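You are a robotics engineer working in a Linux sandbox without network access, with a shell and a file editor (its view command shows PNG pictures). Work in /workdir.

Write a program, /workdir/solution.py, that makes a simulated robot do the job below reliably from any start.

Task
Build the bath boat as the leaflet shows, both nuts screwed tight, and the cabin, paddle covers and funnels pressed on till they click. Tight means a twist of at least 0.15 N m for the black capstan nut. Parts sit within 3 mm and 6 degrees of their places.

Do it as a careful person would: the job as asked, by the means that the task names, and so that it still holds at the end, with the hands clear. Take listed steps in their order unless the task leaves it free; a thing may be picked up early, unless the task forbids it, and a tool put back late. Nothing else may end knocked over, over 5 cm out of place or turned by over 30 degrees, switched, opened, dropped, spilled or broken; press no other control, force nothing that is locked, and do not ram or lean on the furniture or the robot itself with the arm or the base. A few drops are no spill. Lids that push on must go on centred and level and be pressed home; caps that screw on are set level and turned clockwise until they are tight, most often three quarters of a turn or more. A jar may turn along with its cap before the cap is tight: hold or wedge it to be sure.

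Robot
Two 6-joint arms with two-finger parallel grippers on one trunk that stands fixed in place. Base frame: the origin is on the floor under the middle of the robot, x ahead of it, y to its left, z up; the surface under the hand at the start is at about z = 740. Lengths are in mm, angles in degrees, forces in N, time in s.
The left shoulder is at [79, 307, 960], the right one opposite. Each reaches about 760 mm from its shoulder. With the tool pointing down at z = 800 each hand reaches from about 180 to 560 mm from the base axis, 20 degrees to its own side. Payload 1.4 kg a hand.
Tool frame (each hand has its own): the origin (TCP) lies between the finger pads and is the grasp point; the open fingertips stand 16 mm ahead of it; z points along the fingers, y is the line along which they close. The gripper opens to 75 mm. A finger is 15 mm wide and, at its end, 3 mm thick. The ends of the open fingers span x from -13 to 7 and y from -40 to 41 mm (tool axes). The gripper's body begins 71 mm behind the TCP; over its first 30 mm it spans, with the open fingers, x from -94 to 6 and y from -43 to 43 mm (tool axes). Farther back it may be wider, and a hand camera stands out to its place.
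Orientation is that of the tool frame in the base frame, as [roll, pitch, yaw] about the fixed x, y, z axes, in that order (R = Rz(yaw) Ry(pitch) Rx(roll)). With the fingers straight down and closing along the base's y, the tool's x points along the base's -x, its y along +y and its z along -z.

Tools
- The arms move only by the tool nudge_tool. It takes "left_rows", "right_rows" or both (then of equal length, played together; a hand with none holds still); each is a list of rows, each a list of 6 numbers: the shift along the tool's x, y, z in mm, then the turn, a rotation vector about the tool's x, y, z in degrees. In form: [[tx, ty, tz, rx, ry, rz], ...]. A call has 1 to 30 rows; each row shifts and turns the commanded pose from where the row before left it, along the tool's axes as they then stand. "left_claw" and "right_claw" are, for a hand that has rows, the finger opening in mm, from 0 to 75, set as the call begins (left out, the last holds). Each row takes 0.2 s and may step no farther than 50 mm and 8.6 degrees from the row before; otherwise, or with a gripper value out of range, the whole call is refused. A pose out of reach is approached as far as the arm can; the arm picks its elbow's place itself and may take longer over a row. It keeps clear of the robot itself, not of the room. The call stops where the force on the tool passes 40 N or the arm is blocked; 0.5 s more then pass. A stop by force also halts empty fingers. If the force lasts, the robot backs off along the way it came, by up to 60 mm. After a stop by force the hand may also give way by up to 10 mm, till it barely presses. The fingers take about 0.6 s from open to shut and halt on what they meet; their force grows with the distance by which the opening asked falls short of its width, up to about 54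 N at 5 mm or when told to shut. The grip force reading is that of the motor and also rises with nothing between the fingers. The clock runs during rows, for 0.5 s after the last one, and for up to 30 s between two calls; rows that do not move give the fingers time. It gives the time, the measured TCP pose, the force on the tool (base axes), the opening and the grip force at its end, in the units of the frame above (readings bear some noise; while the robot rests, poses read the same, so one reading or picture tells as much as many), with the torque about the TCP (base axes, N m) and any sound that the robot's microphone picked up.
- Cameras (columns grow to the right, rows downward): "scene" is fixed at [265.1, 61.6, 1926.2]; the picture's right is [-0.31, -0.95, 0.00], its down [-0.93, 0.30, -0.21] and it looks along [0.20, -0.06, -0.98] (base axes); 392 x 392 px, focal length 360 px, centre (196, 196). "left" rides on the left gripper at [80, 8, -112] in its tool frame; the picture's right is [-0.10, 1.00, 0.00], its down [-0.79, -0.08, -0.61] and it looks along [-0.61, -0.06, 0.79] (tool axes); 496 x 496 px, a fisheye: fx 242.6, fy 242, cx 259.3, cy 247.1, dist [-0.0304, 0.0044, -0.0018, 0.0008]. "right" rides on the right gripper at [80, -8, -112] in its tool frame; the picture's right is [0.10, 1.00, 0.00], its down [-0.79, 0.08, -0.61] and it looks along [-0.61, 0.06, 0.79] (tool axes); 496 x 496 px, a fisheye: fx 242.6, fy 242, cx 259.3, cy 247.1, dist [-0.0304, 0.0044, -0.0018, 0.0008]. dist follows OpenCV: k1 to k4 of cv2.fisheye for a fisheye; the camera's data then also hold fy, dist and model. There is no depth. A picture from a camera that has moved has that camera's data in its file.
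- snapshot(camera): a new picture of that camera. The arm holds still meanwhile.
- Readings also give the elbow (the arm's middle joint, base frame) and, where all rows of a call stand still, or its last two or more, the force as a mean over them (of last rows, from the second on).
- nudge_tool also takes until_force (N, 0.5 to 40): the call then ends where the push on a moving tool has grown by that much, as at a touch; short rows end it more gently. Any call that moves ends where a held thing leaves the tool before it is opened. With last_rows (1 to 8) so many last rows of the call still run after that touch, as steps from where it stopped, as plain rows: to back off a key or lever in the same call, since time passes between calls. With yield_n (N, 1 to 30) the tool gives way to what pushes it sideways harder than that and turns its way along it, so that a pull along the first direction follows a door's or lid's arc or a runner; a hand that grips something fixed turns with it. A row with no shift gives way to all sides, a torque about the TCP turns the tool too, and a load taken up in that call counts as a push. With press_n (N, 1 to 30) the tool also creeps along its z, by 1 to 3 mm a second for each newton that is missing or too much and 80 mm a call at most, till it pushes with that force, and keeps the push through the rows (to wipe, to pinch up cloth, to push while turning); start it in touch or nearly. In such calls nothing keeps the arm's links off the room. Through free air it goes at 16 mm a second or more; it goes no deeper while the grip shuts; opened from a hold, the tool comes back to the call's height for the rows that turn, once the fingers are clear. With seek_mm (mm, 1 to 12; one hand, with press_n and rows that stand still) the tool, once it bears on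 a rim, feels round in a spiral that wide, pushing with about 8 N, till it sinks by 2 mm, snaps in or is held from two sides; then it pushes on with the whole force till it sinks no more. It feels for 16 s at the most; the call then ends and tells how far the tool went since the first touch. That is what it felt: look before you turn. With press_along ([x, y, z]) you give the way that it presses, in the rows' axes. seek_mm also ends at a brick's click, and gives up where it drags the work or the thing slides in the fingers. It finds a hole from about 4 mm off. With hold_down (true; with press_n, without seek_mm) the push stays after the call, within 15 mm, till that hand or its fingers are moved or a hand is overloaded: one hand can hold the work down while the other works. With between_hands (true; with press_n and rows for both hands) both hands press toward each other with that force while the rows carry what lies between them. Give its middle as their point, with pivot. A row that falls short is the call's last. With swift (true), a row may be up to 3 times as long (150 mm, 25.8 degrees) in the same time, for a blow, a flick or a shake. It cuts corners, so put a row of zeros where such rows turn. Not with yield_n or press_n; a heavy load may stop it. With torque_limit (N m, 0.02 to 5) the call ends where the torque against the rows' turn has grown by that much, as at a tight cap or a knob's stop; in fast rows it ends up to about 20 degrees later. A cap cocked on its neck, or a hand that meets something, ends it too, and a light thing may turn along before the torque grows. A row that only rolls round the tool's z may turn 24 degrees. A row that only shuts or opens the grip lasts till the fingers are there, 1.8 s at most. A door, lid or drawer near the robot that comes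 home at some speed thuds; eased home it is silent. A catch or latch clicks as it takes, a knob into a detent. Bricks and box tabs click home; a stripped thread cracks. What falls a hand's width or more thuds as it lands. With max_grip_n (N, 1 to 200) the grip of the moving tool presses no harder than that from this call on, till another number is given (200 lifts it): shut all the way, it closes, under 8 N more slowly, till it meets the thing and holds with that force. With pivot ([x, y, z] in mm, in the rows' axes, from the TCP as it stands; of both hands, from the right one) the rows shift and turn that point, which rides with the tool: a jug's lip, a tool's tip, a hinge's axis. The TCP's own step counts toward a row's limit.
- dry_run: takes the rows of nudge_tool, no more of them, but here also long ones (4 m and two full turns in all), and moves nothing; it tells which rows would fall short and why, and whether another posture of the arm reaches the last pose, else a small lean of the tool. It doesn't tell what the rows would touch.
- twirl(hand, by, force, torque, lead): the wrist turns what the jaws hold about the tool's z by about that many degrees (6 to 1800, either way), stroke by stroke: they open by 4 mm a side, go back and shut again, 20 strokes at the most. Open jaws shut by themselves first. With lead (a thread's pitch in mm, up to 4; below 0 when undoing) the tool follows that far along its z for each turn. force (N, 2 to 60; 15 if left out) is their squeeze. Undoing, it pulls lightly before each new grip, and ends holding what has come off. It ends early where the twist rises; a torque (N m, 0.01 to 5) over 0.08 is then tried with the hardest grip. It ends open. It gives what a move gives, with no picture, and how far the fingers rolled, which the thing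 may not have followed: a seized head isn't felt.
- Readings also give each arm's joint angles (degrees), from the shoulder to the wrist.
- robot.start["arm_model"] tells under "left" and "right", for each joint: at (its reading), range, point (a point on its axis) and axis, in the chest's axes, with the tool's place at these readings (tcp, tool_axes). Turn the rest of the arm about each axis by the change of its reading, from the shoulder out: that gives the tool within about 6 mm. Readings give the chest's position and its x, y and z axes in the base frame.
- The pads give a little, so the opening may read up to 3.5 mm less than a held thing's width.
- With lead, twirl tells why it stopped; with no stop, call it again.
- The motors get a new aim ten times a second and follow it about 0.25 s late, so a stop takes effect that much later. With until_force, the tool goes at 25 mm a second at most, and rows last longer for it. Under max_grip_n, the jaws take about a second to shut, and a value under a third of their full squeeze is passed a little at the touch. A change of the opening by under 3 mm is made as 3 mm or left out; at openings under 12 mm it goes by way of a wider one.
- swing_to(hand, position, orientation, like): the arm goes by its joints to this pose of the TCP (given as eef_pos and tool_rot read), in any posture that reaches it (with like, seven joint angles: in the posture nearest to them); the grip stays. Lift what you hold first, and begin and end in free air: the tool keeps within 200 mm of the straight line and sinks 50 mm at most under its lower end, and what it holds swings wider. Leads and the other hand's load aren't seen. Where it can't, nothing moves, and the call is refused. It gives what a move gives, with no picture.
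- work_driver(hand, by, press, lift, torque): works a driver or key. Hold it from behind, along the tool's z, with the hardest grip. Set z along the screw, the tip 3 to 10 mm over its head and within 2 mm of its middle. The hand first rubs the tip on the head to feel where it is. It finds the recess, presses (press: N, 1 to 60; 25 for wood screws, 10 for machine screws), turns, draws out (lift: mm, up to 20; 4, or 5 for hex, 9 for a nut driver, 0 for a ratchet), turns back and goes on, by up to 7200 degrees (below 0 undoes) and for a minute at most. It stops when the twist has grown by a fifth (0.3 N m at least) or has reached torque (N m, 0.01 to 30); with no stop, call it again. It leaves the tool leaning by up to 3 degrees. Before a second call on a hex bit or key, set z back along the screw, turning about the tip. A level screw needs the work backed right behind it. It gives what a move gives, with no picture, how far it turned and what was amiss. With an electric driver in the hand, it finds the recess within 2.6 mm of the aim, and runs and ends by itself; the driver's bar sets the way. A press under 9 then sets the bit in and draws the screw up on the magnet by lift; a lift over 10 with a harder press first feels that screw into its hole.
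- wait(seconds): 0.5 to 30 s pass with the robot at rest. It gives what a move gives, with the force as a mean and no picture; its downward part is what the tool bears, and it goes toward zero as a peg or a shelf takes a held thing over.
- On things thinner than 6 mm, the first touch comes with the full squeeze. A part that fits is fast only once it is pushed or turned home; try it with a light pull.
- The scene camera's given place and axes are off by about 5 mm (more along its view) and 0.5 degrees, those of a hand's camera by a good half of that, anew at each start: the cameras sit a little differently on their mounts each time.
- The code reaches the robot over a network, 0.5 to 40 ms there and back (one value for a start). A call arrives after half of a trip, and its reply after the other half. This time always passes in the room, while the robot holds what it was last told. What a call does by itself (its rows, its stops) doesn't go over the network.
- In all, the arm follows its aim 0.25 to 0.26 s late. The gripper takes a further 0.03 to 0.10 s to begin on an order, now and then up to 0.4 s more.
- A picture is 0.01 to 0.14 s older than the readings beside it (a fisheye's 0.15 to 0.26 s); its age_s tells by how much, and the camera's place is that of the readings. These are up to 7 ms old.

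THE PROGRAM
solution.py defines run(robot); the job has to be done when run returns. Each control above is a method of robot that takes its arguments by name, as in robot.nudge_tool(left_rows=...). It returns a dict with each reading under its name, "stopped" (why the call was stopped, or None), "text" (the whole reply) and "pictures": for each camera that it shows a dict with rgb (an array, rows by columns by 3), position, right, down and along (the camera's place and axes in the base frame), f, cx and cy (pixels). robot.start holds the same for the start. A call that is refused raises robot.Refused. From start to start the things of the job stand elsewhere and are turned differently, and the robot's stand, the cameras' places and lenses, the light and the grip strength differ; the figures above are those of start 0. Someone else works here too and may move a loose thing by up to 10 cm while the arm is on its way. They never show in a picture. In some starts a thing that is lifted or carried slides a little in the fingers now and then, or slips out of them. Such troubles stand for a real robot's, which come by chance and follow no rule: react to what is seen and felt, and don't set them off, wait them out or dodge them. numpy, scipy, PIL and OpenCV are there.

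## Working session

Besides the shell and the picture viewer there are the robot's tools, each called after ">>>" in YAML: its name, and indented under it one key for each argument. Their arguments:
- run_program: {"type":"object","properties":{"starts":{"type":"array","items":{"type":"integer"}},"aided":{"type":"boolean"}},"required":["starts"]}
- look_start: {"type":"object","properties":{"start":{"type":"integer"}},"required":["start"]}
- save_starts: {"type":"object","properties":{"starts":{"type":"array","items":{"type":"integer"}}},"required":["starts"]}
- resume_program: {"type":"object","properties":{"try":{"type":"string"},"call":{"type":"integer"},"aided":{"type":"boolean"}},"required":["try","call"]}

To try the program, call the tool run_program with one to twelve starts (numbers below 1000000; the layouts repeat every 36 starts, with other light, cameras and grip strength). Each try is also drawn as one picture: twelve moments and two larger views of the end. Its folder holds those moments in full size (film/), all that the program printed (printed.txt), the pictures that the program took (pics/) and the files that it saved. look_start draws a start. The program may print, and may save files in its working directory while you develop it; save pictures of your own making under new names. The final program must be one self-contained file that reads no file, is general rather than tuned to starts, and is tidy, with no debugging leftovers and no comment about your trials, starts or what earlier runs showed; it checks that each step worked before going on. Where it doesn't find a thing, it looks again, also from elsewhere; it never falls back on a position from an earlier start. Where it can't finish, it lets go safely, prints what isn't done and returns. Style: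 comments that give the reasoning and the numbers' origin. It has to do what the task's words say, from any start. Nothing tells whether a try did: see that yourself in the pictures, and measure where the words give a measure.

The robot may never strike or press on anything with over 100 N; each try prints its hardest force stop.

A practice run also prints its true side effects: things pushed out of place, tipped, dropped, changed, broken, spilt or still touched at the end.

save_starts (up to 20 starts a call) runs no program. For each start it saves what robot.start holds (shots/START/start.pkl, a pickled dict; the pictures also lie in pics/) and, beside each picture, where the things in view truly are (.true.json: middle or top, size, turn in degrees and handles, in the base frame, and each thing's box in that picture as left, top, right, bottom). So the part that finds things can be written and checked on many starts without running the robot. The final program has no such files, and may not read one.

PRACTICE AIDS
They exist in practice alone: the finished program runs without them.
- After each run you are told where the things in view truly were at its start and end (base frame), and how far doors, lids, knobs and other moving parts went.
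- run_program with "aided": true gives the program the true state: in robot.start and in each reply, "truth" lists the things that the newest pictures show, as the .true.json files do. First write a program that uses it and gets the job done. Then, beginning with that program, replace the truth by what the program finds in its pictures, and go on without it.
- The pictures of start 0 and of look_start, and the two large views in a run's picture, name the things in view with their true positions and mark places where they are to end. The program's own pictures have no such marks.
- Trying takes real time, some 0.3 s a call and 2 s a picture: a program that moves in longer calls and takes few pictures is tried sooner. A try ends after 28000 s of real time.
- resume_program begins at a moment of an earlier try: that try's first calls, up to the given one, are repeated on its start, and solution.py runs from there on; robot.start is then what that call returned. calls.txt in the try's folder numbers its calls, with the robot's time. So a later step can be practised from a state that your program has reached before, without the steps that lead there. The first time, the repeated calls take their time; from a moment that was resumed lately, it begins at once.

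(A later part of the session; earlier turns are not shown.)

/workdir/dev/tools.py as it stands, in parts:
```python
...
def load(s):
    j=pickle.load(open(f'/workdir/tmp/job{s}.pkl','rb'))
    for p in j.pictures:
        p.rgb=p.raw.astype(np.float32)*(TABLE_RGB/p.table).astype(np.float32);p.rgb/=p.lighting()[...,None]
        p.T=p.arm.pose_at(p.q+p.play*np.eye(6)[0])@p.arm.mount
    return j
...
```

>>> run_program:
  starts: [0,1,2,3,5,7]
  aided: true

```text
start 0: the program ran to its end; ended at 2180 s after 1108 calls; force stops 0; side effects: none; picture: runs/026_start0/film.png
truly, at the start (base frame, mm): blue boat hull middle [467.0, -81.0, 770.0], turned 124.0 degrees; steel ballast bar middle [298.0, -369.0, 750.0], turned 36.0 degrees; orange paddle wheels middle [536.0, -469.0, 774.0], turned -103.0 degrees; yellow rudder middle [629.0, -420.0, 745.0], turned -129.0 degrees; brown boat deck middle [650.0, -187.0, 751.0], turned -103.0 degrees; teal cabin roof middle [660.0, 94.0, 748.0], turned 66.0 degrees; cream wheelhouse middle [353.0, -483.0, 754.0], turned -149.0 degrees; white mast middle [541.0, -557.0, 787.0], turned -103.0 degrees; life ring middle [434.0, 200.0, 745.0], turned -47.0 degrees; black capstan nut middle [403.0, 111.0, 749.0], turned 9.0 degrees; black capstan nut middle [570.0, 130.0, 749.0], turned 51.0 degrees; red paddle cover middle [512.0, 219.0, 749.0], turned -133.0 degrees; green paddle cover middle [637.0, 266.0, 749.0], turned -160.0 degrees; white boat cabin middle [397.0, -383.0, 760.0], turned -51.0 degrees; yellow boat funnel middle [654.0, -578.0, 751.0], turned -171.0 degrees; yellow boat funnel middle [504.0, -308.0, 751.0], turned 155.0 degrees
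truly, at the end (base frame, mm): blue boat hull middle [404.0, -3.0, 770.0], turned 82.0 degrees; orange paddle wheels middle [405.0, 4.0, 771.0], turned -98.0 degrees; yellow rudder middle [383.0, -150.0, 769.0], turned 79.0 degrees; brown boat deck middle [407.0, 14.0, 791.0], turned 82.0 degrees; teal cabin roof middle [407.0, 9.0, 828.0], turned 81.0 degrees; cream wheelhouse middle [411.0, 41.0, 839.0], turned -9.0 degrees; white mast middle [424.0, 125.0, 825.0], turned -84.0 degrees; life ring middle [389.0, -114.0, 791.0], turned -9.0 degrees; black capstan nut middle [418.0, 87.0, 795.0], turned 135.0 degrees; black capstan nut middle [394.0, -72.0, 795.0], turned -33.0 degrees; red paddle cover middle [365.0, 10.0, 795.0], turned 82.0 degrees; green paddle cover middle [446.0, -2.0, 795.0], turned 81.0 degrees; white boat cabin middle [406.0, 8.0, 812.0], turned 82.0 degrees; yellow boat funnel middle [406.0, 6.0, 846.0], turned -156.0 degrees; yellow boat funnel middle [402.0, -22.0, 846.0], turned -66.0 degrees
0:63 1:98 2:139 3:168 4:218 5:264 6:421 7:534 8:591 9:765 10:819 11:843 12:890 13:1037 14:1062 15:1087 16:1108
failed []

start 1: the program ran to its end; ended at 592 s after 296 calls; force stops 0; side effects: boat ballast is still touched; picture: runs/026_start1/film.png
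truly, at the start (base frame, mm): blue boat hull middle [385.0, 164.0, 770.0], turned -86.0 degrees; steel ballast bar middle [221.0, 7.0, 750.0], turned -146.0 degrees; orange paddle wheels middle [476.0, -129.0, 774.0], turned -81.0 degrees; yellow rudder middle [221.0, -74.0, 745.0], turned -158.0 degrees; brown boat deck middle [530.0, 157.0, 751.0], turned -86.0 degrees; teal cabin roof middle [467.0, 406.0, 748.0], turned 114.0 degrees; cream wheelhouse middle [687.0, -92.0, 754.0], turned 116.0 degrees; white mast middle [514.0, -209.0, 787.0], turned -81.0 degrees; life ring middle [251.0, 345.0, 745.0], turned -79.0 degrees; black capstan nut middle [554.0, 525.0, 749.0], turned -124.0 degrees; black capstan nut middle [188.0, 394.0, 749.0], turned 22.0 degrees; red paddle cover middle [361.0, 496.0, 749.0], turned 116.0 degrees; green paddle cover middle [216.0, 157.0, 749.0], turned 54.0 degrees; white boat cabin middle [357.0, -137.0, 766.0], turned -115.0 degrees; yellow boat funnel middle [518.0, -326.0, 751.0], turned 51.0 degrees; yellow boat funnel middle [353.0, -259.0, 751.0], turned 41.0 degrees
truly, at the end (base frame, mm): blue boat hull middle [390.0, -38.0, 770.0], turned -107.0 degrees; steel ballast bar middle [361.0, -93.0, 898.0], turned -103.0 degrees; orange paddle wheels middle [386.0, -44.0, 771.0], turned -106.0 degrees; yellow rudder middle [432.0, 104.0, 769.0], turned 73.0 degrees; brown boat deck middle [530.0, 157.0, 751.0], turned -86.0 degrees; teal cabin roof middle [467.0, 406.0, 748.0], turned 114.0 degrees; cream wheelhouse middle [687.0, -92.0, 754.0], turned 116.0 degrees; white mast middle [514.0, -208.0, 787.0], turned -81.0 degrees; life ring middle [251.0, 345.0, 745.0], turned -79.0 degrees; black capstan nut middle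 [554.0, 525.0, 749.0], turned -124.0 degrees; black capstan nut middle [188.0, 394.0, 749.0], turned 22.0 degrees; red paddle cover middle [361.0, 496.0, 749.0], turned 116.0 degrees; green paddle cover middle [216.0, 157.0, 749.0], turned 54.0 degrees; white boat cabin middle [435.0, -310.0, 766.0], turned 90.0 degrees; yellow boat funnel middle [518.0, -326.0, 751.0], turned 51.0 degrees; yellow boat funnel middle [353.0, -259.0, 751.0], turned 41.0 degrees
0:63 1:99 2:146 3:171 Setback('no way to put down the ballast bar')
failed ['ballast bar']

start 2: the program ran to its end; ended at 1824 s after 879 calls; force stops 0; side effects: none; picture: runs/026_start2/film.png
truly, at the start (base frame, mm): blue boat hull middle [298.0, 32.0, 770.0], turned 83.0 degrees; steel ballast bar middle [295.0, -239.0, 750.0], turned 156.0 degrees; orange paddle wheels middle [403.0, -301.0, 774.0], turned -93.0 degrees; yellow rudder middle [465.0, -172.0, 745.0], turned -102.0 degrees; brown boat deck middle [502.0, 30.0, 751.0], turned 85.0 degrees; teal cabin roof middle [226.0, 281.0, 748.0], turned -69.0 degrees; cream wheelhouse middle [646.0, -349.0, 754.0], turned -90.0 degrees; white mast middle [424.0, -386.0, 787.0], turned -93.0 degrees; life ring middle [233.0, 451.0, 745.0], turned 153.0 degrees; black capstan nut middle [410.0, 78.0, 749.0], turned -145.0 degrees; black capstan nut middle [207.0, 375.0, 749.0], turned 167.0 degrees; red paddle cover middle [509.0, 277.0, 749.0], turned 116.0 degrees; green paddle cover middle [400.0, 362.0, 749.0], turned 101.0 degrees; white boat cabin middle [262.0, -391.0, 760.0], turned 108.0 degrees; yellow boat funnel middle [335.0, -496.0, 751.0], turned 49.0 degrees; yellow boat funnel middle [399.0, -131.0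, 751.0], turned -143.0 degrees
truly, at the end (base frame, mm): blue boat hull middle [390.0, -3.0, 770.0], turned 86.0 degrees; steel ballast bar middle [393.0, 44.0, 754.0], turned -94.0 degrees; orange paddle wheels middle [389.0, 4.0, 771.0], turned -94.0 degrees; yellow rudder middle [378.0, -151.0, 769.0], turned 87.0 degrees; brown boat deck middle [507.0, -186.0, 751.0], turned 90.0 degrees; teal cabin roof middle [226.0, 281.0, 748.0], turned -69.0 degrees; cream wheelhouse middle [646.0, -349.0, 754.0], turned -90.0 degrees; life ring middle [233.0, 451.0, 745.0], turned 153.0 degrees; black capstan nut middle [397.0, 87.0, 795.0], turned 50.0 degrees; black capstan nut middle [385.0, -72.0, 795.0], turned -169.0 degrees; red paddle cover middle [509.0, 277.0, 749.0], turned 116.0 degrees; green paddle cover middle [400.0, 362.0, 749.0], turned 101.0 degrees; white boat cabin middle [262.0, -391.0, 760.0], turned 108.0 degrees; yellow boat funnel middle [508.0, -378.0, 751.0], turned -180.0 degrees; bath boat leaflet middle [666.0, -79.0, 873.0], turned -90.0 degrees; wooden parts holder middle [400.0, -342.0, 758.0], turned -93.0 degrees
0:63 1:117 2:182 3:204 4:232 5:448 6:579 7:879 8:879 9:879 10:879 11:879 12:879 13:879 14:879 15:879 16:879
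failed ['deck', 'second nut']

start 3: the program ran to its end; ended at 439 s after 210 calls; force stops 0; side effects: boat wheels is still touched; picture: runs/026_start3/film.png
truly, at the start (base frame, mm): blue boat hull middle [354.0, 108.0, 770.0], turned 70.0 degrees; steel ballast bar middle [230.0, 187.0, 750.0], turned 8.0 degrees; orange paddle wheels middle [465.0, -198.0, 774.0], turned -93.0 degrees; yellow rudder middle [427.0, -119.0, 745.0], turned 162.0 degrees; brown boat deck middle [537.0, 83.0, 751.0], turned 97.0 degrees; teal cabin roof middle [433.0, 497.0, 748.0], turned 68.0 degrees; cream wheelhouse middle [625.0, -173.0, 754.0], turned 136.0 degrees; white mast middle [486.0, -283.0, 787.0], turned -93.0 degrees; life ring middle [404.0, 390.0, 745.0], turned -100.0 degrees; black capstan nut middle [339.0, 363.0, 749.0], turned 19.0 degrees; black capstan nut middle [261.0, 359.0, 749.0], turned -20.0 degrees; red paddle cover middle [273.0, 559.0, 749.0], turned -87.0 degrees; green paddle cover middle [511.0, 311.0, 749.0], turned 161.0 degrees; white boat cabin middle [308.0, -134.0, 760.0], turned 158.0 degrees; yellow boat funnel middle [539.0, -368.0, 751.0], turned -164.0 degrees; yellow boat funnel middle [573.0, -276.0, 751.0], turned 64.0 degrees
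truly, at the end (base frame, mm): blue boat hull middle [415.0, 158.0, 770.0], turned 91.0 degrees; steel ballast bar middle [230.0, 187.0, 750.0], turned 8.0 degrees; orange paddle wheels middle [398.0, 148.0, 903.0], turned -93.0 degrees; yellow rudder middle [417.0, 9.0, 769.0], turned 90.0 degrees; brown boat deck middle [537.0, 83.0, 751.0], turned 97.0 degrees; teal cabin roof middle [433.0, 497.0, 748.0], turned 68.0 degrees; cream wheelhouse middle [625.0, -173.0, 754.0], turned 136.0 degrees; white mast middle [486.0, -283.0, 787.0], turned -93.0 degrees; life ring middle [404.0, 390.0, 745.0], turned -100.0 degrees; black capstan nut middle [339.0, 363.0, 749.0], turned 19.0 degrees; black capstan nut middle [261.0, 359.0, 749.0], turned -20.0 degrees; green paddle cover middle [511.0, 311.0, 749.0], turned 161.0 degrees; white boat cabin middle [308.0, -134.0, 760.0], turned 158.0 degrees; yellow boat funnel middle [539.0, -368.0, 751.0], turned -164.0 degrees; yellow boat funnel middle [573.0, -276.0, 751.0], turned 64.0 degrees; bath boat leaflet middle [738.0, 152.0, 873.0], turned -91.0 degrees
0:64 1:98 2:139 Setback('no way to put down the wheels')
failed ['wheels']

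start 5: the program ran to its end; ended at 2234 s after 1116 calls; force stops 0; side effects: none; picture: runs/026_start5/film.png
truly, at the start (base frame, mm): blue boat hull middle [437.0, 81.0, 770.0], turned -100.0 degrees; steel ballast bar middle [260.0, -332.0, 750.0], turned 66.0 degrees; orange paddle wheels middle [436.0, -252.0, 774.0], turned -107.0 degrees; yellow rudder middle [302.0, -10.0, 745.0], turned 86.0 degrees; brown boat deck middle [538.0, 36.0, 751.0], turned -95.0 degrees; teal cabin roof middle [563.0, 473.0, 748.0], turned 124.0 degrees; cream wheelhouse middle [320.0, 84.0, 754.0], turned 76.0 degrees; white mast middle [436.0, -340.0, 787.0], turned -107.0 degrees; life ring middle [327.0, 290.0, 745.0], turned 42.0 degrees; black capstan nut middle [280.0, 154.0, 749.0], turned -19.0 degrees; black capstan nut middle [335.0, 151.0, 749.0], turned 56.0 degrees; red paddle cover middle [528.0, 288.0, 749.0], turned 87.0 degrees; green paddle cover middle [356.0, 452.0, 749.0], turned 144.0 degrees; white boat cabin middle [408.0, -153.0, 760.0], turned 157.0 degrees; yellow boat funnel middle [564.0, -199.0, 751.0], turned 105.0 degrees; yellow boat funnel middle [327.0, -297.0, 751.0], turned 85.0 degrees
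truly, at the end (base frame, mm): blue boat hull middle [400.0, 7.0, 770.0], turned -85.0 degrees; yellow rudder middle [389.0, 156.0, 769.0], turned 95.0 degrees; brown boat deck middle [401.0, -9.0, 791.0], turned -86.0 degrees; teal cabin roof middle [402.0, -4.0, 828.0], turned -85.0 degrees; cream wheelhouse middle [405.0, -36.0, 839.0], turned 95.0 degrees; white mast middle [410.0, -121.0, 825.0], turned 169.0 degrees; life ring middle [392.0, 117.0, 791.0], turned 137.0 degrees; black capstan nut middle [408.0, -84.0, 795.0], turned -54.0 degrees; black capstan nut middle [395.0, 76.0, 795.0], turned 4.0 degrees; red paddle cover middle [441.0, 4.0, 795.0], turned -86.0 degrees; green paddle cover middle [360.0, -2.0, 795.0], turned -86.0 degrees; white boat cabin middle [401.0, -3.0, 812.0], turned -85.0 degrees; yellow boat funnel middle [399.0, 27.0, 846.0], turned -70.0 degrees; yellow boat funnel middle [401.0, -1.0, 846.0], turned -73.0 degrees; wooden parts holder middle [425.0, -292.0, 758.0], turned -106.0 degrees; bath boat leaflet middle [778.0, 120.0, 873.0], turned -107.0 degrees
0:62 1:109 2:148 3:171 4:335 5:413 6:523 7:633 8:711 9:778 10:861 11:905 12:982 13:1040 14:1063 15:1089 16:1116
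failed ['ballast bar']

start 7: the program ran to its end; ended at 1531 s after 696 calls; force stops 0; side effects: none; picture: runs/026_start7/film.png
truly, at the start (base frame, mm): blue boat hull middle [478.0, 74.0, 770.0], turned -94.0 degrees; steel ballast bar middle [371.0, 19.0, 750.0], turned -149.0 degrees; orange paddle wheels middle [531.0, -217.0, 774.0], turned -89.0 degrees; yellow rudder middle [308.0, 51.0, 745.0], turned -160.0 degrees; brown boat deck middle [599.0, 1.0, 751.0], turned 101.0 degrees; teal cabin roof middle [611.0, 332.0, 748.0], turned -176.0 degrees; cream wheelhouse middle [719.0, -247.0, 754.0], turned -95.0 degrees; white mast middle [558.0, -300.0, 787.0], turned -89.0 degrees; life ring middle [418.0, 585.0, 745.0], turned 66.0 degrees; black capstan nut middle [397.0, 193.0, 749.0], turned 40.0 degrees; black capstan nut middle [330.0, 167.0, 749.0], turned 136.0 degrees; red paddle cover middle [399.0, 468.0, 749.0], turned 136.0 degrees; green paddle cover middle [314.0, 246.0, 749.0], turned 78.0 degrees; white boat cabin middle [349.0, -190.0, 760.0], turned 154.0 degrees; yellow boat funnel middle [394.0, -336.0, 751.0], turned -146.0 degrees; yellow boat funnel middle [401.0, -46.0, 751.0], turned -100.0 degrees
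truly, at the end (base frame, mm): blue boat hull middle [340.0, -24.0, 770.0], turned -78.0 degrees; steel ballast bar middle [351.0, -70.0, 754.0], turned -78.0 degrees; orange paddle wheels middle [341.0, -30.0, 771.0], turned 102.0 degrees; yellow rudder middle [309.0, 122.0, 769.0], turned 102.0 degrees; brown boat deck middle [488.0, 252.0, 751.0], turned -89.0 degrees; teal cabin roof middle [621.0, 347.0, 748.0], turned 167.0 degrees; cream wheelhouse middle [719.0, -247.0, 754.0], turned -95.0 degrees; white mast middle [558.0, -301.0, 787.0], turned -89.0 degrees; black capstan nut middle [359.0, -113.0, 795.0], turned 2.0 degrees; black capstan nut middle [326.0, 44.0, 795.0], turned 104.0 degrees; red paddle cover middle [399.0, 468.0, 749.0], turned 136.0 degrees; green paddle cover middle [314.0, 246.0, 749.0], turned 78.0 degrees; white boat cabin middle [344.0, -199.0, 760.0], turned 152.0 degrees; yellow boat funnel middle [394.0, -336.0, 751.0], turned -146.0 degrees; yellow boat funnel middle [433.0, -265.0, 751.0], turned 89.0 degrees; wooden parts holder middle [532.0, -256.0, 758.0], turned -89.0 degrees
0:64 1:114 2:156 3:193 4:216 5:487 6:588 7:696 8:696 9:696 10:696 11:696 12:696 13:696 14:696 15:696 16:696
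failed ['deck']
```

```bash
cd /workdir; for s in 0 1 2 3 5 7; do echo "--- $s"; grep 'SETBACK\|FAILED\|TRUE\| find\| tow' runs/026_start$s/log.txt | cut -c1-130 | uniq -c; done
```

```text
--- 0
      1   TRUE rudder [ 0.5 -1.4  0.4] yaw 1.0 tilt 0 hull [405.0, 1.0, 770.0] 79.0
      1   TRUE wheels [1.  0.4 0.2] yaw -180.0 tilt 15 hull [402.0, -3.0, 770.0] 80.0
      1   TRUE ballast bar [-3.5  0.7  3.4] yaw 1.0 tilt 7 hull [403.0, -3.0, 770.0] 80.0
      1   SETBACK out of reach
      1   TRUE deck [ 0.3 -0.   0.9] yaw 0.0 tilt 0 hull [402.0, -3.0, 770.0] 80.0
      1   SETBACK the first nut is not where it was
      1  find first nut call 276
      1   TRUE first nut [0.2 0.5 0. ] yaw -115.0 tilt 0 hull [399.0, -6.0, 770.0] 82.0
      1   TRUE second nut [-0.4  0.1  0. ] yaw 54.0 tilt 0 hull [405.0, -8.0, 770.0] 83.0
      1   TRUE cabin [ 0.2 -0.4  0. ] yaw 1.0 tilt 0 hull [411.0, -4.0, 770.0] 82.0
      1   SETBACK the green cover does not go on
      1   TRUE green cover [-0.3 -0.1  0.5] yaw -1.0 tilt 0 hull [403.0, -3.0, 770.0] 82.0
      1   TRUE red cover [0.4 0.1 0.5] yaw 0.0 tilt 0 hull [403.0, -3.0, 770.0] 82.0
      1   TRUE roof [ 0.2 -0.1  0.7] yaw 1.0 tilt 0 hull [403.0, -3.0, 770.0] 81.0
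      1   TRUE first funnel [ 0.8 -0.8  0.5] yaw -147.0 tilt 0 hull [403.0, 2.0, 770.0] 81.0
      1  tow second funnel [ 650. -594.  750.] call 890
      1  find second funnel call 902
      1  tow second funnel [ 641. -582.  750.] call 907
      1  find second funnel call 917
      1  tow second funnel [ 608. -649.  750.] call 922
      1  find second funnel call 934
      1   TRUE second funnel [ 0.1 -0.6  0.5] yaw 122.0 tilt 0 hull [404.0, -3.0, 770.0] 81.0
      1   TRUE wheelhouse [ 0.7 -1.   0.5] yaw -90.0 tilt 0 hull [404.0, -3.0, 770.0] 81.0
      1   TRUE life ring [-2.1  0.4  0.4] yaw -91.0 tilt 0 hull [405.0, -3.0, 770.0] 82.0
      1   TRUE mast [ 0.5 -2.   0. ] yaw -166.0 tilt 0 hull [404.0, -3.0, 770.0] 82.0
--- 1
      1   TRUE rudder [ 1.3 -1.3  0.4] yaw -177.0 tilt 0 hull [398.0, -4.0, 770.0] -105.0
      1   TRUE wheels [-0.5 -1.5  0.2] yaw 0.0 tilt 15 hull [398.0, -5.0, 770.0] -104.0
      1   SETBACK the ballast bar is not where it was
      1  find ballast bar call 177
      1   SETBACK the ballast bar is not where it was
      1  find ballast bar call 187
      1   SETBACK the arm fell short
      1   SETBACK the ballast bar does not go on
      3   SETBACK no way to put down the ballast bar
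      1   FAILED ballast bar no way to put down the ballast bar
      7   SETBACK no way to put down the ballast bar
--- 2
      1   TRUE rudder [1.  0.  0.4] yaw 0.0 tilt 0 hull [384.0, -9.0, 770.0] 90.0
      1   TRUE wheels [-0.1  2.   0.2] yaw -180.0 tilt 15 hull [385.0, -9.0, 770.0] 90.0
      1   TRUE ballast bar [-1.   1.   0.4] yaw -180.0 tilt 0 hull [385.0, -9.0, 770.0] 90.0
      1   SETBACK the boat is not where it was
      1  find hull call 249
      1   SETBACK the boat is not where it was
      1  find hull call 264
      1   SETBACK the deck does not go on
      1   SETBACK the boat is not where it was
      1  find hull call 372
      1   SETBACK the boat is not where it was
      1  find hull call 384
      1  find deck call 399
      1   SETBACK the boat is not where it was
      1  find hull call 418
      1   SETBACK the boat is not where it was
      1   FAILED deck the boat is not where it was
      1  find hull call 432
      1   SETBACK the first nut is not where it was
      1  find first nut call 456
      1   SETBACK the first nut is not where it was
      1  find first nut call 467
      1   SETBACK the first nut is not where it was
      1  find first nut call 478
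      1   TRUE first nut [-0.1  0.5  0. ] yaw 106.0 tilt 0 hull [385.0, -5.0, 770.0] 92.0
      1   SETBACK the second nut is not on the boat
      1  find second nut call 688
      1   SETBACK the second nut is nowhere to be seen
      1  find second nut call 719
      1   SETBACK the second nut is nowhere to be seen
      1  find second nut call 751
      1   SETBACK the second nut is nowhere to be seen
      1  find second nut call 783
      1   SETBACK the second nut is nowhere to be seen
      1  find second nut call 815
      1   SETBACK the second nut is nowhere to be seen
      1  find second nut call 847
      1   SETBACK the second nut is nowhere to be seen
      1   FAILED second nut the second nut is nowhere to be seen
--- 3
      1   TRUE rudder [-0.  -0.6  0.4] yaw 0.0 tilt 0 hull [404.0, 13.0, 770.0] 89.0
      1   SETBACK the wheels does not go on
      6   SETBACK no way to put down the wheels
      1   FAILED wheels no way to put down the wheels
      7   SETBACK no way to put down the wheels
--- 5
      1   SETBACK the cabin is not where it was
      1  find cabin call 69
      1   TRUE rudder [1.  1.  0.4] yaw 179.0 tilt 0 hull [401.0, 6.0, 770.0] -90.0
      1   TRUE wheels [-0.1  1.   0.2] yaw -1.0 tilt 15 hull [400.0, 6.0, 770.0] -90.0
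      1   SETBACK the ballast bar does not sit right
      1   SETBACK the ballast bar is not where it was
      1  find ballast bar call 206
      1   SETBACK the ballast bar is not where it was
      1  find ballast bar call 238
      1   SETBACK the ballast bar is nowhere to be seen
      1  find ballast bar call 272
      1   SETBACK the fingers missed the ballast bar
      1   SETBACK the ballast bar is not where it was
      1  find ballast bar call 303
      1   SETBACK the ballast bar is nowhere to be seen
      1   FAILED ballast bar the ballast bar is nowhere to be seen
      1   SETBACK the boat is not where it was
      1  find hull call 353
      1   SETBACK the boat is not where it was
      1  find hull call 368
      1   TRUE deck [-1.  -0.7  0.9] yaw 0.0 tilt 0 hull [399.0, 1.0, 770.0] -91.0
      1   TRUE first nut [-0.1 -0.4  0. ] yaw 89.0 tilt 0 hull [410.0, 0.0, 770.0] -92.0
      1   TRUE second nut [ 0.  -0.7  0. ] yaw 31.0 tilt 0 hull [405.0, 3.0, 770.0] -87.0
      1   TRUE cabin [-1.  -0.5  0. ] yaw -1.0 tilt 0 hull [407.0, -5.0, 770.0] -87.0
      1   SETBACK the green cover is not where it was
      1  find green cover call 716
      1   TRUE green cover [-1.2 -1.   0.5] yaw -1.0 tilt 0 hull [409.0, -5.0, 770.0] -87.0
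      1   TRUE red cover [-0.4  0.2  0.5] yaw -1.0 tilt 0 hull [399.0, -6.0, 770.0] -85.0
      1   TRUE roof [-1.   0.   0.7] yaw 0.0 tilt 0 hull [399.0, -6.0, 770.0] -85.0
      1   TRUE first funnel [-1.2 -0.2  0.5] yaw 15.0 tilt 0 hull [400.0, 0.0, 770.0] -85.0
      1   TRUE second funnel [-1.1  0.3  0.5] yaw 12.0 tilt 0 hull [400.0, 7.0, 770.0] -85.0
      1   TRUE wheelhouse [-0.7  1.2  0.5] yaw -180.0 tilt 0 hull [400.0, 7.0, 770.0] -85.0
      1   TRUE life ring [-0.3  1.6  0.4] yaw -138.0 tilt 0 hull [400.0, 7.0, 770.0] -85.0
      1   TRUE mast [-0.6 -1.2  0. ] yaw -106.0 tilt 0 hull [400.0, 7.0, 770.0] -85.0
--- 7
      1   TRUE rudder [0.2 0.6 0.4] yaw -179.0 tilt 0 hull [395.0, -5.0, 770.0] -84.0
      1   TRUE wheels [-1.1 -0.6  0.2] yaw 0.0 tilt 15 hull [384.0, -12.0, 770.0] -84.0
      1   TRUE ballast bar [-0.7  0.1  0.4] yaw 0.0 tilt 0 hull [384.0, -12.0, 770.0] -84.0
      1  find deck call 259
      1   SETBACK the deck is nowhere to be seen
      1  find deck call 290
      1   SETBACK the deck is nowhere to be seen
      1  find deck call 322
      1   SETBACK the deck is nowhere to be seen
      1  find deck call 354
      1   SETBACK the deck is nowhere to be seen
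      1  find deck call 386
      1   SETBACK the deck is nowhere to be seen
      1  find deck call 418
      1   SETBACK the deck is nowhere to be seen
      1  find deck call 450
      1   SETBACK the boat is not where it was
      1   FAILED deck the boat is not where it was
      1  find hull call 470
      1   TRUE first nut [-0.3  0.5  0. ] yaw -178.0 tilt 0 hull [331.0, 20.0, 770.0] -72.0
      1   SETBACK the fingers missed the second nut
      1   TRUE second nut [-0.   0.1  0. ] yaw 80.0 tilt 0 hull [340.0, -24.0, 770.0] -78.0
```

View /workdir/runs/026_start0/film.png

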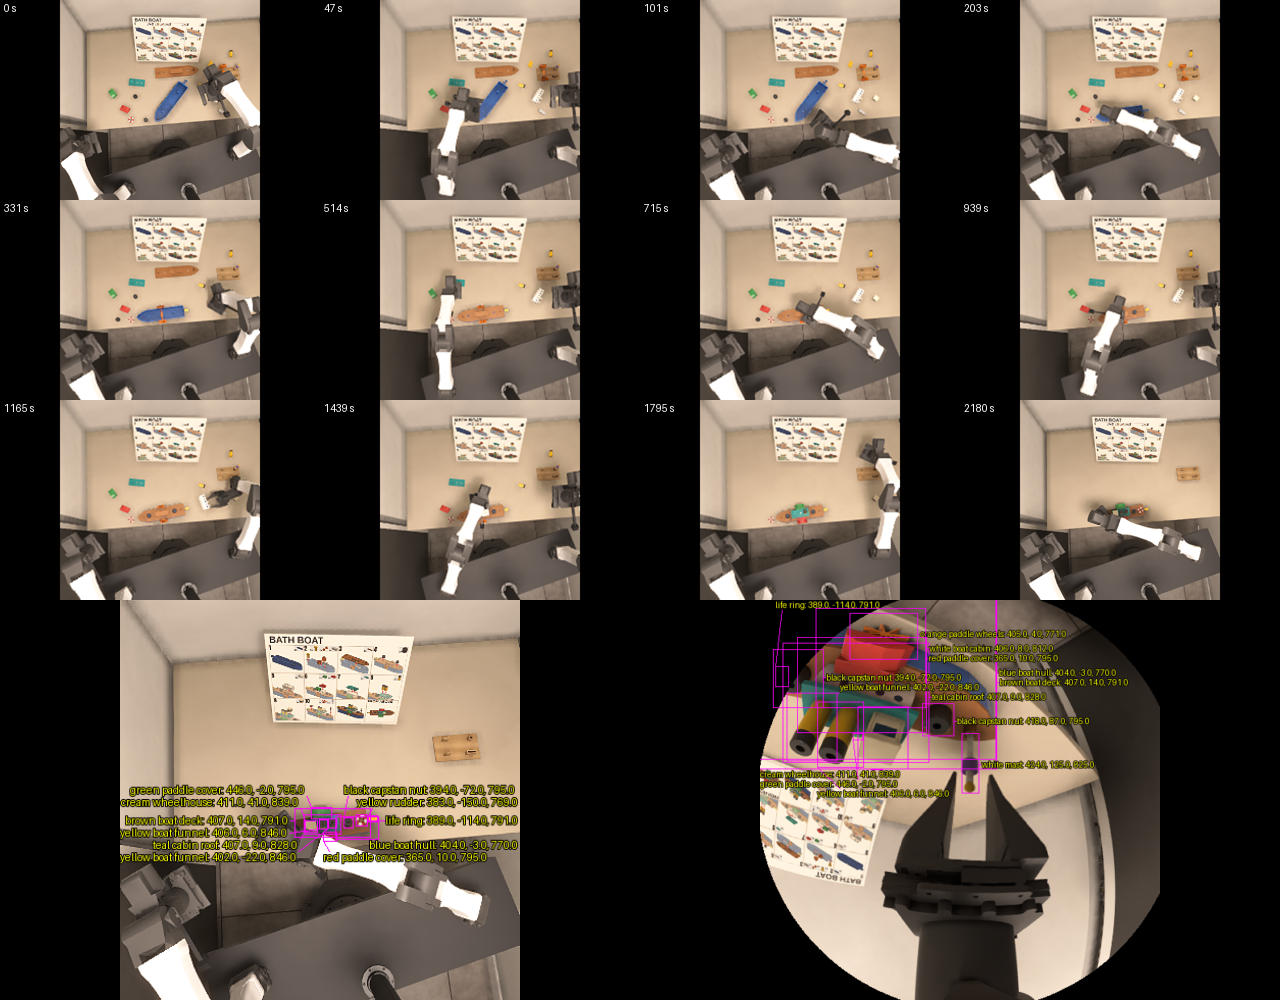

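```bash
cd /workdir && sed -n '/== 3 wheels/,$p' runs/026_start3/log.txt | cut -c1-150 | head -70; cat dev/lk.py
```

```text
== 3 wheels call 139
 pick wheels right at [ 460. -191.] lean 0 w 12.8 skew 0 cost 0.3 call 139
  #142 see wheel 0.60/0.57/265
  #144 see wheel 0.60/0.52/286
  #150 see wheel 0.77/0.68/214
  held: span 12.6 pinch [-1.5  0.   6.5] planned [0. 0. 8.] turned [-0.  -0.6 -0.1]
 insert wheels lean 15 call 150
  #152 see wheel 0.74/0.70/216 hull 0.90/0.75/993
  #154 see wheel 0.72/0.53/190 hull 0.88/0.75/985
   hover [0. 0.] [ 6.8  1.  19.8] [1.2 4.  1. ] [-0.  -1.4  4.2]
  #156 see wheel 0.65/0.28/134 hull 0.89/0.74/1152
   hover [0. 0.] [ 9.2  3.4 13.7] [ 1.9 13.9  3.8] [ 1.1 -0.7  4.9]
  #158 see wheel! 0.04/0.05/129 hull 0.81/0.65/1130
   hover [0. 0.] [ 7.8  4.4 12.9] [ 1.2 -1.5 -0.3] [ 0.1 -1.4  7.5]
  #160 see wheel! 0.05/0.05/128 hull 0.83/0.69/1135
   hover [0. 0.] [ 8.1  1.9 13.9] [ 0.4 -1.5 -0.5] [-0.1 -2.  10.1]
  #162 see wheel! 0.05/0.04/128 hull 0.82/0.67/1116
   hover [0. 0.] [ 9.4  3.8 12.8] [ 0.9 -2.2 -0.3] [ 0.7 -1.   8.2]
  #164 see wheel 0.60/0.39/91 hull 0.85/0.68/1110
   hover [0. 0.] [ 9.8  2.  14.8] [ 0.1 17.   4.5] [ 0.9 -1.6 11.7]
  #166 see wheel! 0.26/0.24/26 hull 0.83/0.62/1155
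   hover [0. 0.] [ 8.8  1.8 22.1] [ 1.5 -3.  -0.5] [-1.  -3.  12.8]
  #168 see wheel 0.44/0.32/49 hull 0.86/0.67/1094
   hover [0. 0.] [ 8.   0.  29.4] [ 1.4 -1.1  0.2] [-1.5 -3.6 15.3]
  #170 see wheel! 0.32/0.37/44 hull 0.84/0.70/1124
   hover [0. 0.] [ 7.3 -0.9 31.6] [ 3.5 -3.  -0.4] [-1.9 -4.3 17. ]
  #172 see wheel 0.46/0.40/50 hull 0.84/0.69/1108
   hover [0. 0.] [ 7.5 -1.2 32.1] [ 3.8 -3.7 -0.4] [-1.6 -4.3 17.3]
  #174 see wheel! 0.36/0.40/50 hull 0.83/0.68/1111
   hover [0. 0.] [ 8.2 -0.9 32.3] [ 2.6 -2.8 -0.3] [-1.9 -5.3 19.5]
  #176 see wheel 0.42/0.42/51 hull 0.83/0.68/1108
   hover [0. 0.] [ 8.6 -1.1 33.2] [ 2.5 -2.7 -0.4] [-2.3 -5.8 21.8]
  #178 see wheel! 0.36/0.39/50 hull 0.84/0.68/1100
   hover [0. 0.] [ 8.9 -1.1 33. ] [ 2.8 -2.6 -0.6] [-1.6 -5.2 21.3]
  #180 see wheel 0.46/0.36/50 hull 0.83/0.65/1101
   hover [0. 0.] [ 9.5 -0.7 33.9] [ 1.9 -2.1 -0.7] [-2.2 -7.5 24.5]
  #182 see wheel 0.42/0.37/48 hull 0.83/0.66/1089
   hover [0. 0.] [ 9.5 -1.3 34.4] [ 2.3 -2.4 -0.9] [-2.3 -6.6 25.3]
  #184 see wheel 0.40/0.37/46 hull 0.81/0.64/1131
   hover [0. 0.] [ 9.7 -1.1 34.7] [ 2.6 -2.8 -0.7] [-1.9 -6.8 25.3]
  #186 see wheel 0.43/0.39/50 hull 0.79/0.62/1178
   hover [0. 0.] [10.4 -1.3 34.6] [ 2.5 -2.4 -1. ] [-1.6 -7.  26. ]
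  #188 see wheel 0.40/0.38/47 hull 0.78/0.58/1172
   hover [0. 0.] [11.1 -1.  34.6] [ 2.3 -2.2 -1. ] [-0.8 -7.3 26.5]
  #190 see wheel 0.43/0.42/46 hull 0.76/0.49/1176
   hover [0. 0.] [11.6 -1.1 35.1] [ 2.5 -2.5 -1.1] [-0.4 -7.  27.6]
  #192 see wheel 0.45/0.42/46 hull 0.76/0.54/1164
   hover [0. 0.] [12.2 -0.4 35.3] [ 2.3 -2.4 -1. ] [-0.8 -7.6 28. ]
  #194 see wheel 0.47/0.42/46 hull 0.75/0.40/1153
   hover [0. 0.] [12.2 -1.  35.9] [ 3. -3. -1.] [-0.3 -7.5 28.9]
  #196 see wheel 0.41/0.42/49 hull 0.78/0.60/1168
   hover [0. 0.] [13.  -0.4 36.4] [ 1.1 -2.3 -1. ] [ 0.1 -8.8 30.8]
  #198 see wheel 0.41/0.42/49 hull 0.77/0.56/1140
   hover [0. 0.] [13.3 -1.2 36.5] [ 2.4 -2.7 -1.2] [-0.1 -9.5 31.1]
  #200 see wheel 0.38/0.45/46 hull 0.77/0.49/1130
   hover [0. 0.] [13.9 -0.4 36.1] [ 2.3 -2.7 -0.8] [ 1.2 -7.1 30.9]
  #202 see wheel! 0.35/0.41/46 hull 0.79/0.61/1120
   hover [0. 0.] [14.1  1.3 36.9] [ 1.2 -2.7 -1. ] [ 1.  -7.9 33. ]
  SETBACK the wheels does not go on
  SETBACK no way to put down the wheels
  SETBACK no way to put down the wheels
  SETBACK no way to put down the wheels
  SETBACK no way to put down the wheels
  SETBACK no way to put down the wheels
  SETBACK no way to put down the wheels
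  FAILED wheels no way to put down the wheels
  SETBACK no way to put down the wheels
  SETBACK no way to put down the wheels
  SETBACK no way to put down the wheels
  SETBACK no way to put down the wheels
# python3 lk.py RUN n1 n2:name ... [half=..] [N=..] [raw=1]: overlays of recorded looks
from tools import *
def main(run,*args):
    opt=dict(a.split('=') for a in args if '=' in a);N=int(opt.get('N',330));K={t.name:t for t in kit()}
    want=[a.split(':') for a in args if '=' not in a];ns={int(w[0]) for w in want}
    C={}
    with open(f'/workdir/runs/{run}/calls.pkl','rb') as f:
        for i in range(max(ns)+1):
            c=pickle.load(f)
            if i in ns: C[i]=c
    L=stream(f'/workdir/runs/{run}/looks.pkl');ims=[]
    for w in want:
        n=int(w[0]);ls=[l for l in L if l[0]==n];_,T,side,mount,op,_,_,_,_,poses=ls[-1]
        p=Picture(unpack(C[n][2])['pictures'][side]);p.T=T
        names=[l[5] for l in ls];focus=[k for k in K if w[1] in k][0] if len(w)>1 else names[0]
        items=[(K[k].shape,poses[k]) for k in names];hand=[(hand_shapes(op),inv(mount)),(HAND_BODY,inv(mount))]
        if 'fing' in opt: items.append(hand.pop(0))
        c=p.project(apply(poses[focus],K[focus].shape.middle));half=float(opt.get('half',55))
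        if half>200: c=np.array([248,248.])
        if 'raw' in opt: ims.append(overlay(p,[],N,c,half))
        if opt.get('raw')!='2': ims.append(label(overlay(p,items,N,c,half,hand+[(K[k].shape,poses[k]) for k in poses if k not in names]),str(n)))
    out(grid(ims,min(len(ims),int(opt.get('cols',4)))))
if __name__=='__main__': main(*sys.argv[1:])
```

```bash
cd /workdir/dev && export OMP_NUM_THREADS=1 && python3 lk.py 026_start3 150 152 154 156 158 170 half=140 N=420 cols=3 && cat > cl.py <<'E'
# python3 cl.py RUN a b [names]: calls with pose, force, truth
from tools import *
run,a,b=sys.argv[1],int(sys.argv[2]),int(sys.argv[3]);side=None
with open(f'/workdir/runs/{run}/calls.pkl','rb') as f:
    for i in range(b+1):
        n,kw,r=pickle.load(f)
        side=kw.get('hand') or kw.get('camera') or ('left' if 'left_rows' in kw else 'right')
        if i<a: continue
        if n=='snapshot':
            print(i,'snap',' '.join(f"{k} {t['centre']} y{t['yaw']:.0f} t{t['tilt']}" for k in sys.argv[4:] for t in r.get('truth',[]) if k in t['name']))
        else: print(i,n[:5],side[0],len(kw.get(side+'_rows',[])),r[side+'_eef_pos'],r[side+'_tool_rot'],'F',r.get(side+'_mean force',r[side+'_force']),'w',r[side+'_grip_width'],r['stopped'] or '',r.get('heard') or '')
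E
python3 cl.py 026_start3 146 158 wheels hull
```

```text
146 nudge r 3 [464.1, -197.6, 777.4] [-179.3, 0.2, 178.2] F [2.37, 1.03, -0.57] w 28.5  
147 nudge r 3 [463.9, -195.8, 777.9] [-179.1, 0.3, 178.4] F [1.17, 0.2, -0.31] w 28.5  
148 nudge r 2 [464.1, -194.9, 778.5] [-179.0, 0.7, 178.6] F [1.37, 0.25, -0.37] w 12.6  
149 nudge r 8 [462.6, -194.7, 812.9] [-178.9, 0.4, 178.6] F [0.09, -0.18, -1.39] w 12.6  
150 snap wheels [464.0, -197.0, 808.0] y-93 t15 hull [404.0, 13.0, 770.0] y89 t0
151 nudge r 14 [405.4, 22.5, 809.1] [165.2, 1.6, -178.8] F [0.31, 0.21, 0.53] w 12.6  
152 snap wheels [407.0, 18.0, 804.0] y-90 t30 hull [404.0, 13.0, 770.0] y89 t0
153 nudge r 10 [405.1, 27.4, 804.1] [163.6, 1.4, -179.1] F [-0.03, -1.45, 4.2] w 12.6  
154 snap wheels [408.0, 22.0, 800.0] y-92 t31 hull [402.0, 15.0, 770.0] y89 t0
155 nudge r 10 [404.5, 32.3, 795.0] [162.8, 6.4, 179.2] F [1.1, -0.69, 4.89] w 12.9  
156 snap wheels [408.0, 27.0, 793.0] y-95 t34 hull [400.0, 17.0, 770.0] y89 t0
157 nudge r 12 [402.8, 34.4, 793.2] [162.7, 21.8, 174.5] F [0.09, -1.44, 7.49] w 12.9  
158 snap wheels [407.0, 28.0, 792.0] y-95 t33 hull [399.0, 17.0, 770.0] y89 t0
```

View /workdir/tmp/m.png

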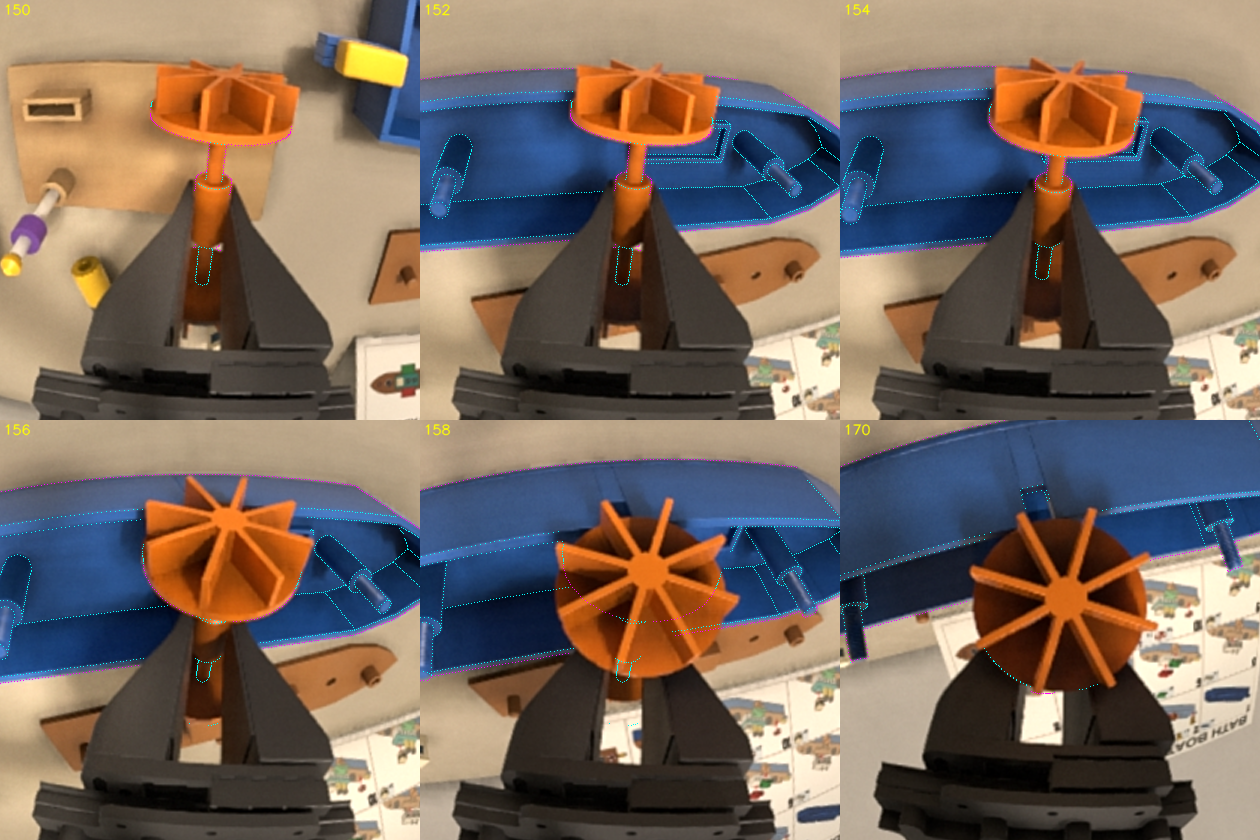

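```bash
cd /workdir && sed -n '/== 4 ball/,/== 5/p' runs/026_start1/log.txt | cut -c1-130 | head -50; echo; sed -n '/== 4 ball/,/== 5/p' runs/026_start0/log.txt | cut -c1-130 | head -60; echo;  sed -n '/== 4 ball/,/== 5/p' runs/026_start5/log.txt | cut -c1-130 | head -40
```

```text
== 4 ballast bar call 171
 pick ballast bar left at [219.  10.] lean 30 w 17.6 skew 0 cost 4.5 call 171
  #174 see bar! 0.35/0.32/169
  SETBACK the ballast bar is not where it was
 find ballast bar call 177
  found at [219.  10. 750.] up [0. 0. 1.] call 181
 pick ballast bar right at [219.  10.] lean 30 w 50.0 skew 0 cost 4.8 call 181
  #184 see bar! 0.31/0.25/175
  SETBACK the ballast bar is not where it was
 find ballast bar call 187
  found at [218.  10. 750.] up [0. 0. 1.] call 192
 pick ballast bar left at [218.  10.] lean 30 w 17.6 skew 0 cost 5.4 call 192
  #194 see bar 0.51/0.37/128
  SETBACK the arm fell short
 pick ballast bar right at [218.  10.] lean 20 w 17.6 skew 0 cost 6.0 call 199
  #203 see bar 0.42/0.36/233
  #205 see bar 0.39/0.31/204
  #209 see bar 0.60/0.50/137
  held: span 17.9 pinch [-3.5  0.4  8.8] planned [0. 0. 8.] turned [-0.7 -7.9  0.9]
 put ballast bar at [ 256. -136.] lean 28 call 209
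  #211 see bar 0.54/0.58/118
  #218 see bar 0.50/0.46/176
 pick ballast bar right at [ 257. -134.] lean 0 w 17.6 skew 0 cost 0.1 call 218
  #220 see bar 0.58/0.54/172
  #222 see bar 0.47/0.41/269
  #226 see bar 0.65/0.52/141
  held: span 17.7 pinch [-0.3 -0.2  8.7] planned [0. 0. 8.] turned [-0.2  0.3 -0.2]
 insert ballast bar lean 0 call 226
  #228 see bar 0.63/0.33/211 hull 0.87/0.58/761
  #230 see bar 0.50/0.19/128 hull 0.80/0.61/767
   hover [0. 0.] [ 0.4 -1.7 10.8] [-1.  -0.4 -0.9] [ 1.  -0.8  8.3]
  #232 see bar 0.59/0.24/132 hull 0.78/0.59/783
   hover [0. 0.] [ 0.2  0.1 10.9] [-0.1 -0.1  0.3] [-0.2 -1.7  8.4]
   down [4.4 5.3 6.7] [-2.7 -2.6 12.3]
  #235 see bar! 0.46/0.07/102 hull 0.79/0.59/784
   hover [-0.2 -0.2] [0.3 0.7 5. ] [0.2 0.3 0.1] [-1.1 -2.   6. ]
   down [4.4 4.6 6.1] [-1.9 -2.4 10.5]
  #238 see bar! 0.39/0.08/109 hull 0.78/0.60/784
   hover [-0.2 -0.2] [0.3 0.9 5.4] [ 0.3 -0.1  0.1] [-0.1 -2.3  7.6]
   down [0.3 1.  8. ] [-1.9 -3.2 15.7]
  #241 see bar! 0.27/0.32/92 hull 0.79/0.55/798
   hover [-0.2 -0.2] [0.9 0.8 6.3] [-0.1  0.2  0.3] [-0.6 -2.3  9.4]
  #243 see bar! 0.45/0.09/99 hull 0.79/0.58/785
   hover [-0.2 -0.2] [1.  0.6 6.5] [-0.2  0.   0.2] [-0.4 -3.  10.5]
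  #245 see bar! 0.44/0.06/102 hull 0.80/0.58/780
   hover [-0.2 -0.2] [0.9 0.5 6.3] [ 0.1 -0.4  0.1] [ 0.2 -2.3  9.8]
  #247 see bar! 0.27/0.26/102 hull 0.79/0.59/793
   hover [-0.2 -0.2] [-0.1  0.2  6.2] [-0.  -0.2 -0. ] [-0.4 -2.   9.3]
   down [2.4 2.5 6.2] [-2.7 -3.2 11.4]
  #250 see bar! 0.14/0.14/79 hull 0.79/0.55/790

== 4 ballast bar call 168
 pick ballast bar right at [ 291. -373.] lean 10 w 17.6 skew 0 cost 4.2 call 168
  #170 see bar 0.50/0.47/153
  #172 see bar 0.43/0.41/243
  #178 see bar 0.62/0.57/96
  held: span 17.8 pinch [-1.5  0.3 12.2] planned [-0.  0.  8.] turned [ 0.3 -4.7  0.3]
 put ballast bar at [ 424. -256.] lean 15 call 178
  #180 see bar 0.52/0.51/97
  #187 see bar 0.51/0.48/173
 pick ballast bar right at [ 422. -255.] lean 10 w 17.6 skew 0 cost 1.1 call 187
  #189 see bar 0.60/0.53/158
  #191 see bar 0.56/0.52/233
  #197 see bar 0.59/0.48/151
  held: span 17.5 pinch [ 2.3  0.  12.2] planned [ 0.  0. 11.] turned [-0.1  2.8 -0.2]
 insert ballast bar lean 13 call 197
  #199 see bar 0.53/0.42/187 hull 0.73/0.55/711
  #201 see bar 0.69/0.58/168 hull 0.69/0.45/711
   hover [0. 0.] [-3.6  2.5 -0.4] [ 2.6  1.  -0.8] [-0.2 -0.1  1.2]
  #203 see bar 0.71/0.68/167 hull 0.68/0.50/727
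   hover [0. 0.] [ 1.2  1.1 -1.8] [ 0.7 -0.2  0.1] [ 0.6  0.7 -0.7]
  #205 see bar 0.73/0.66/174 hull 0.72/0.55/708
   hover [0. 0.] [ 0.1 -0.   0.2] [-0.1 -0.1  0.2] [ 0.3 -0.1 -0.6]
   down [-0.8 -1.3 -3. ] [ 0.3 -0.   0.1]
   home [-0.9 -1.4  3.3] [-0.6 -0.8  2.1]
   home [-0.8 -1.3  3.5] [-0.3 -0.4  3.3]
   home [-0.  -0.3  2. ] [0.1 0.8 4.4]
   home [ 0.3  0.2 -0. ] [-0.9 -0.1  4.4]
  #215 see hull 0.76/0.58/745 bar! 0.62/0.06/154
  #218 see hull 0.91/0.69/746 bar 0.91/0.76/163
   misfit [-0.4 -1.8 -0.9  1.4  0.5  1.5]
  TRUE ballast bar [-3.5  0.7  3.4] yaw 1.0 tilt 7 hull [403.0, -3.0, 770.0] 80.0
   cpu 4
== 5 deck call 218

== 4 ballast bar call 171
 pick ballast bar right at [ 260. -333.] lean 10 w 17.6 skew 0 cost 2.2 call 171
  #173 see bar 0.50/0.43/207
  #175 see bar 0.46/0.37/264
  #179 see bar 0.51/0.31/131
  held: span 17.8 pinch [-1.7 -0.   9.7] planned [-0.  0. 11.] turned [-0.3  0.5  0.1]
 insert ballast bar lean 9 call 179
  #181 see bar 0.60/0.18/172 hull 0.90/0.67/670
  #183 see bar 0.63/0.52/104 hull 0.85/0.37/737
   hover [0. 0.] [-3.8  1.2 -1.2] [-0.   0.7  0.3] [-0.7 -0.6 -0.8]
  #185 see bar 0.56/0.40/122 hull 0.88/0.42/697
   hover [0. 0.] [-0.1  0.6  3.4] [-0.  -0.2  0.1] [-0.9 -0.4 -0.8]
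   down [ 0.2  0.6 -4.2] [1. 1. 2.]
   home [0.2 0.6 2.3] [0.5 0.3 3.8]
   home [0.4 0.5 2.7] [0.4 0.8 5.4]
   home [0.7 0.4 3.8] [-0.5  0.9  8.5]
  #194 see hull 0.86/0.75/591 bar 0.67/0.26/141
   misfit [-0.1 -1.3 -7.2 -1.1  0.2 -0.5]
  SETBACK the ballast bar does not sit right
 pick ballast bar left at [400. -47.] lean 11 w 17.6 skew 0 cost 2.4 call 197
  #200 see bar 0.38/0.18/121
  #203 see bar! 0.50/0.14/204
  SETBACK the ballast bar is not where it was
 find ballast bar call 206
  found at [617. -38. 750.] up [0. 0. 1.] call 233
 pick ballast bar right at [617. -38.] lean 40 w 17.6 skew 0 cost 6.0 call 233
  #235 see bar! 0.24/0.21/117
  SETBACK the ballast bar is not where it was
 find ballast bar call 238
  SETBACK the ballast bar is nowhere to be seen
 find ballast bar call 272
  found at [654.  79. 750.] up [0. 0. 1.] call 285
 pick ballast bar left at [654.  79.] lean 40 w 50.0 skew 24 cost 16.6 call 285
  #287 see bar 0.44/0.25/171
  #291 see bar 0.40/0.19/182
  SETBACK the fingers missed the ballast bar
 pick ballast bar left at [646.  81.] lean 40 w 50.0 skew 0 cost 12.6 call 298
  #300 see bar! 0.49/0.13/167
  SETBACK the ballast bar is not where it was
 find ballast bar call 303
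```

```bash
cd /workdir/dev && export OMP_NUM_THREADS=1 && python3 lk.py 026_start1 174 205 222 228 230 235 half=60 N=330 cols=4 raw=1 && python3 cl.py 026_start1 226 238 bar hull
```

```text
226 snap bar [255.0, -136.0, 784.0] y-91 t1 hull [398.0, -6.0, 770.0] y-104 t0
227 nudge r 22 [385.7, -47.2, 791.9] [179.3, 1.3, -102.7] F [-0.68, -0.16, -0.61] w 17.7  
228 snap bar [385.0, -48.0, 780.0] y-103 t1 hull [398.0, -6.0, 770.0] y-104 t0
229 nudge r 12 [388.6, -56.3, 772.1] [178.6, 24.4, -103.8] F [1.02, -0.76, 8.26] w 17.7  
230 snap bar [389.0, -56.0, 762.0] y-105 t19 hull [401.0, -7.0, 770.0] y-103 t0
231 nudge r 10 [388.0, -54.8, 772.1] [178.1, 25.4, -102.7] F [-0.24, -1.66, 8.41] w 17.7  
232 snap bar [388.0, -55.0, 762.0] y-104 t20 hull [400.0, -7.0, 770.0] y-103 t0
233 nudge r 5 [392.2, -50.0, 766.2] [178.5, 26.7, -102.6] F [-2.71, -2.63, 12.33] w 17.7  
234 nudge r 10 [387.6, -55.7, 767.0] [177.6, 25.6, -103.1] F [-1.07, -2.05, 6.0] w 17.7  
235 snap bar [388.0, -57.0, 758.0] y-104 t8 hull [399.0, -9.0, 770.0] y-104 t0
236 nudge r 5 [391.5, -52.1, 766.3] [178.4, 26.8, -103.0] F [-1.95, -2.39, 10.49] w 17.7  
237 nudge r 10 [389.2, -55.1, 766.9] [178.1, 25.8, -103.0] F [-0.1, -2.32, 7.64] w 17.7  
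238 snap bar [390.0, -56.0, 758.0] y-104 t8 hull [402.0, -8.0, 770.0] y-104 t0
```

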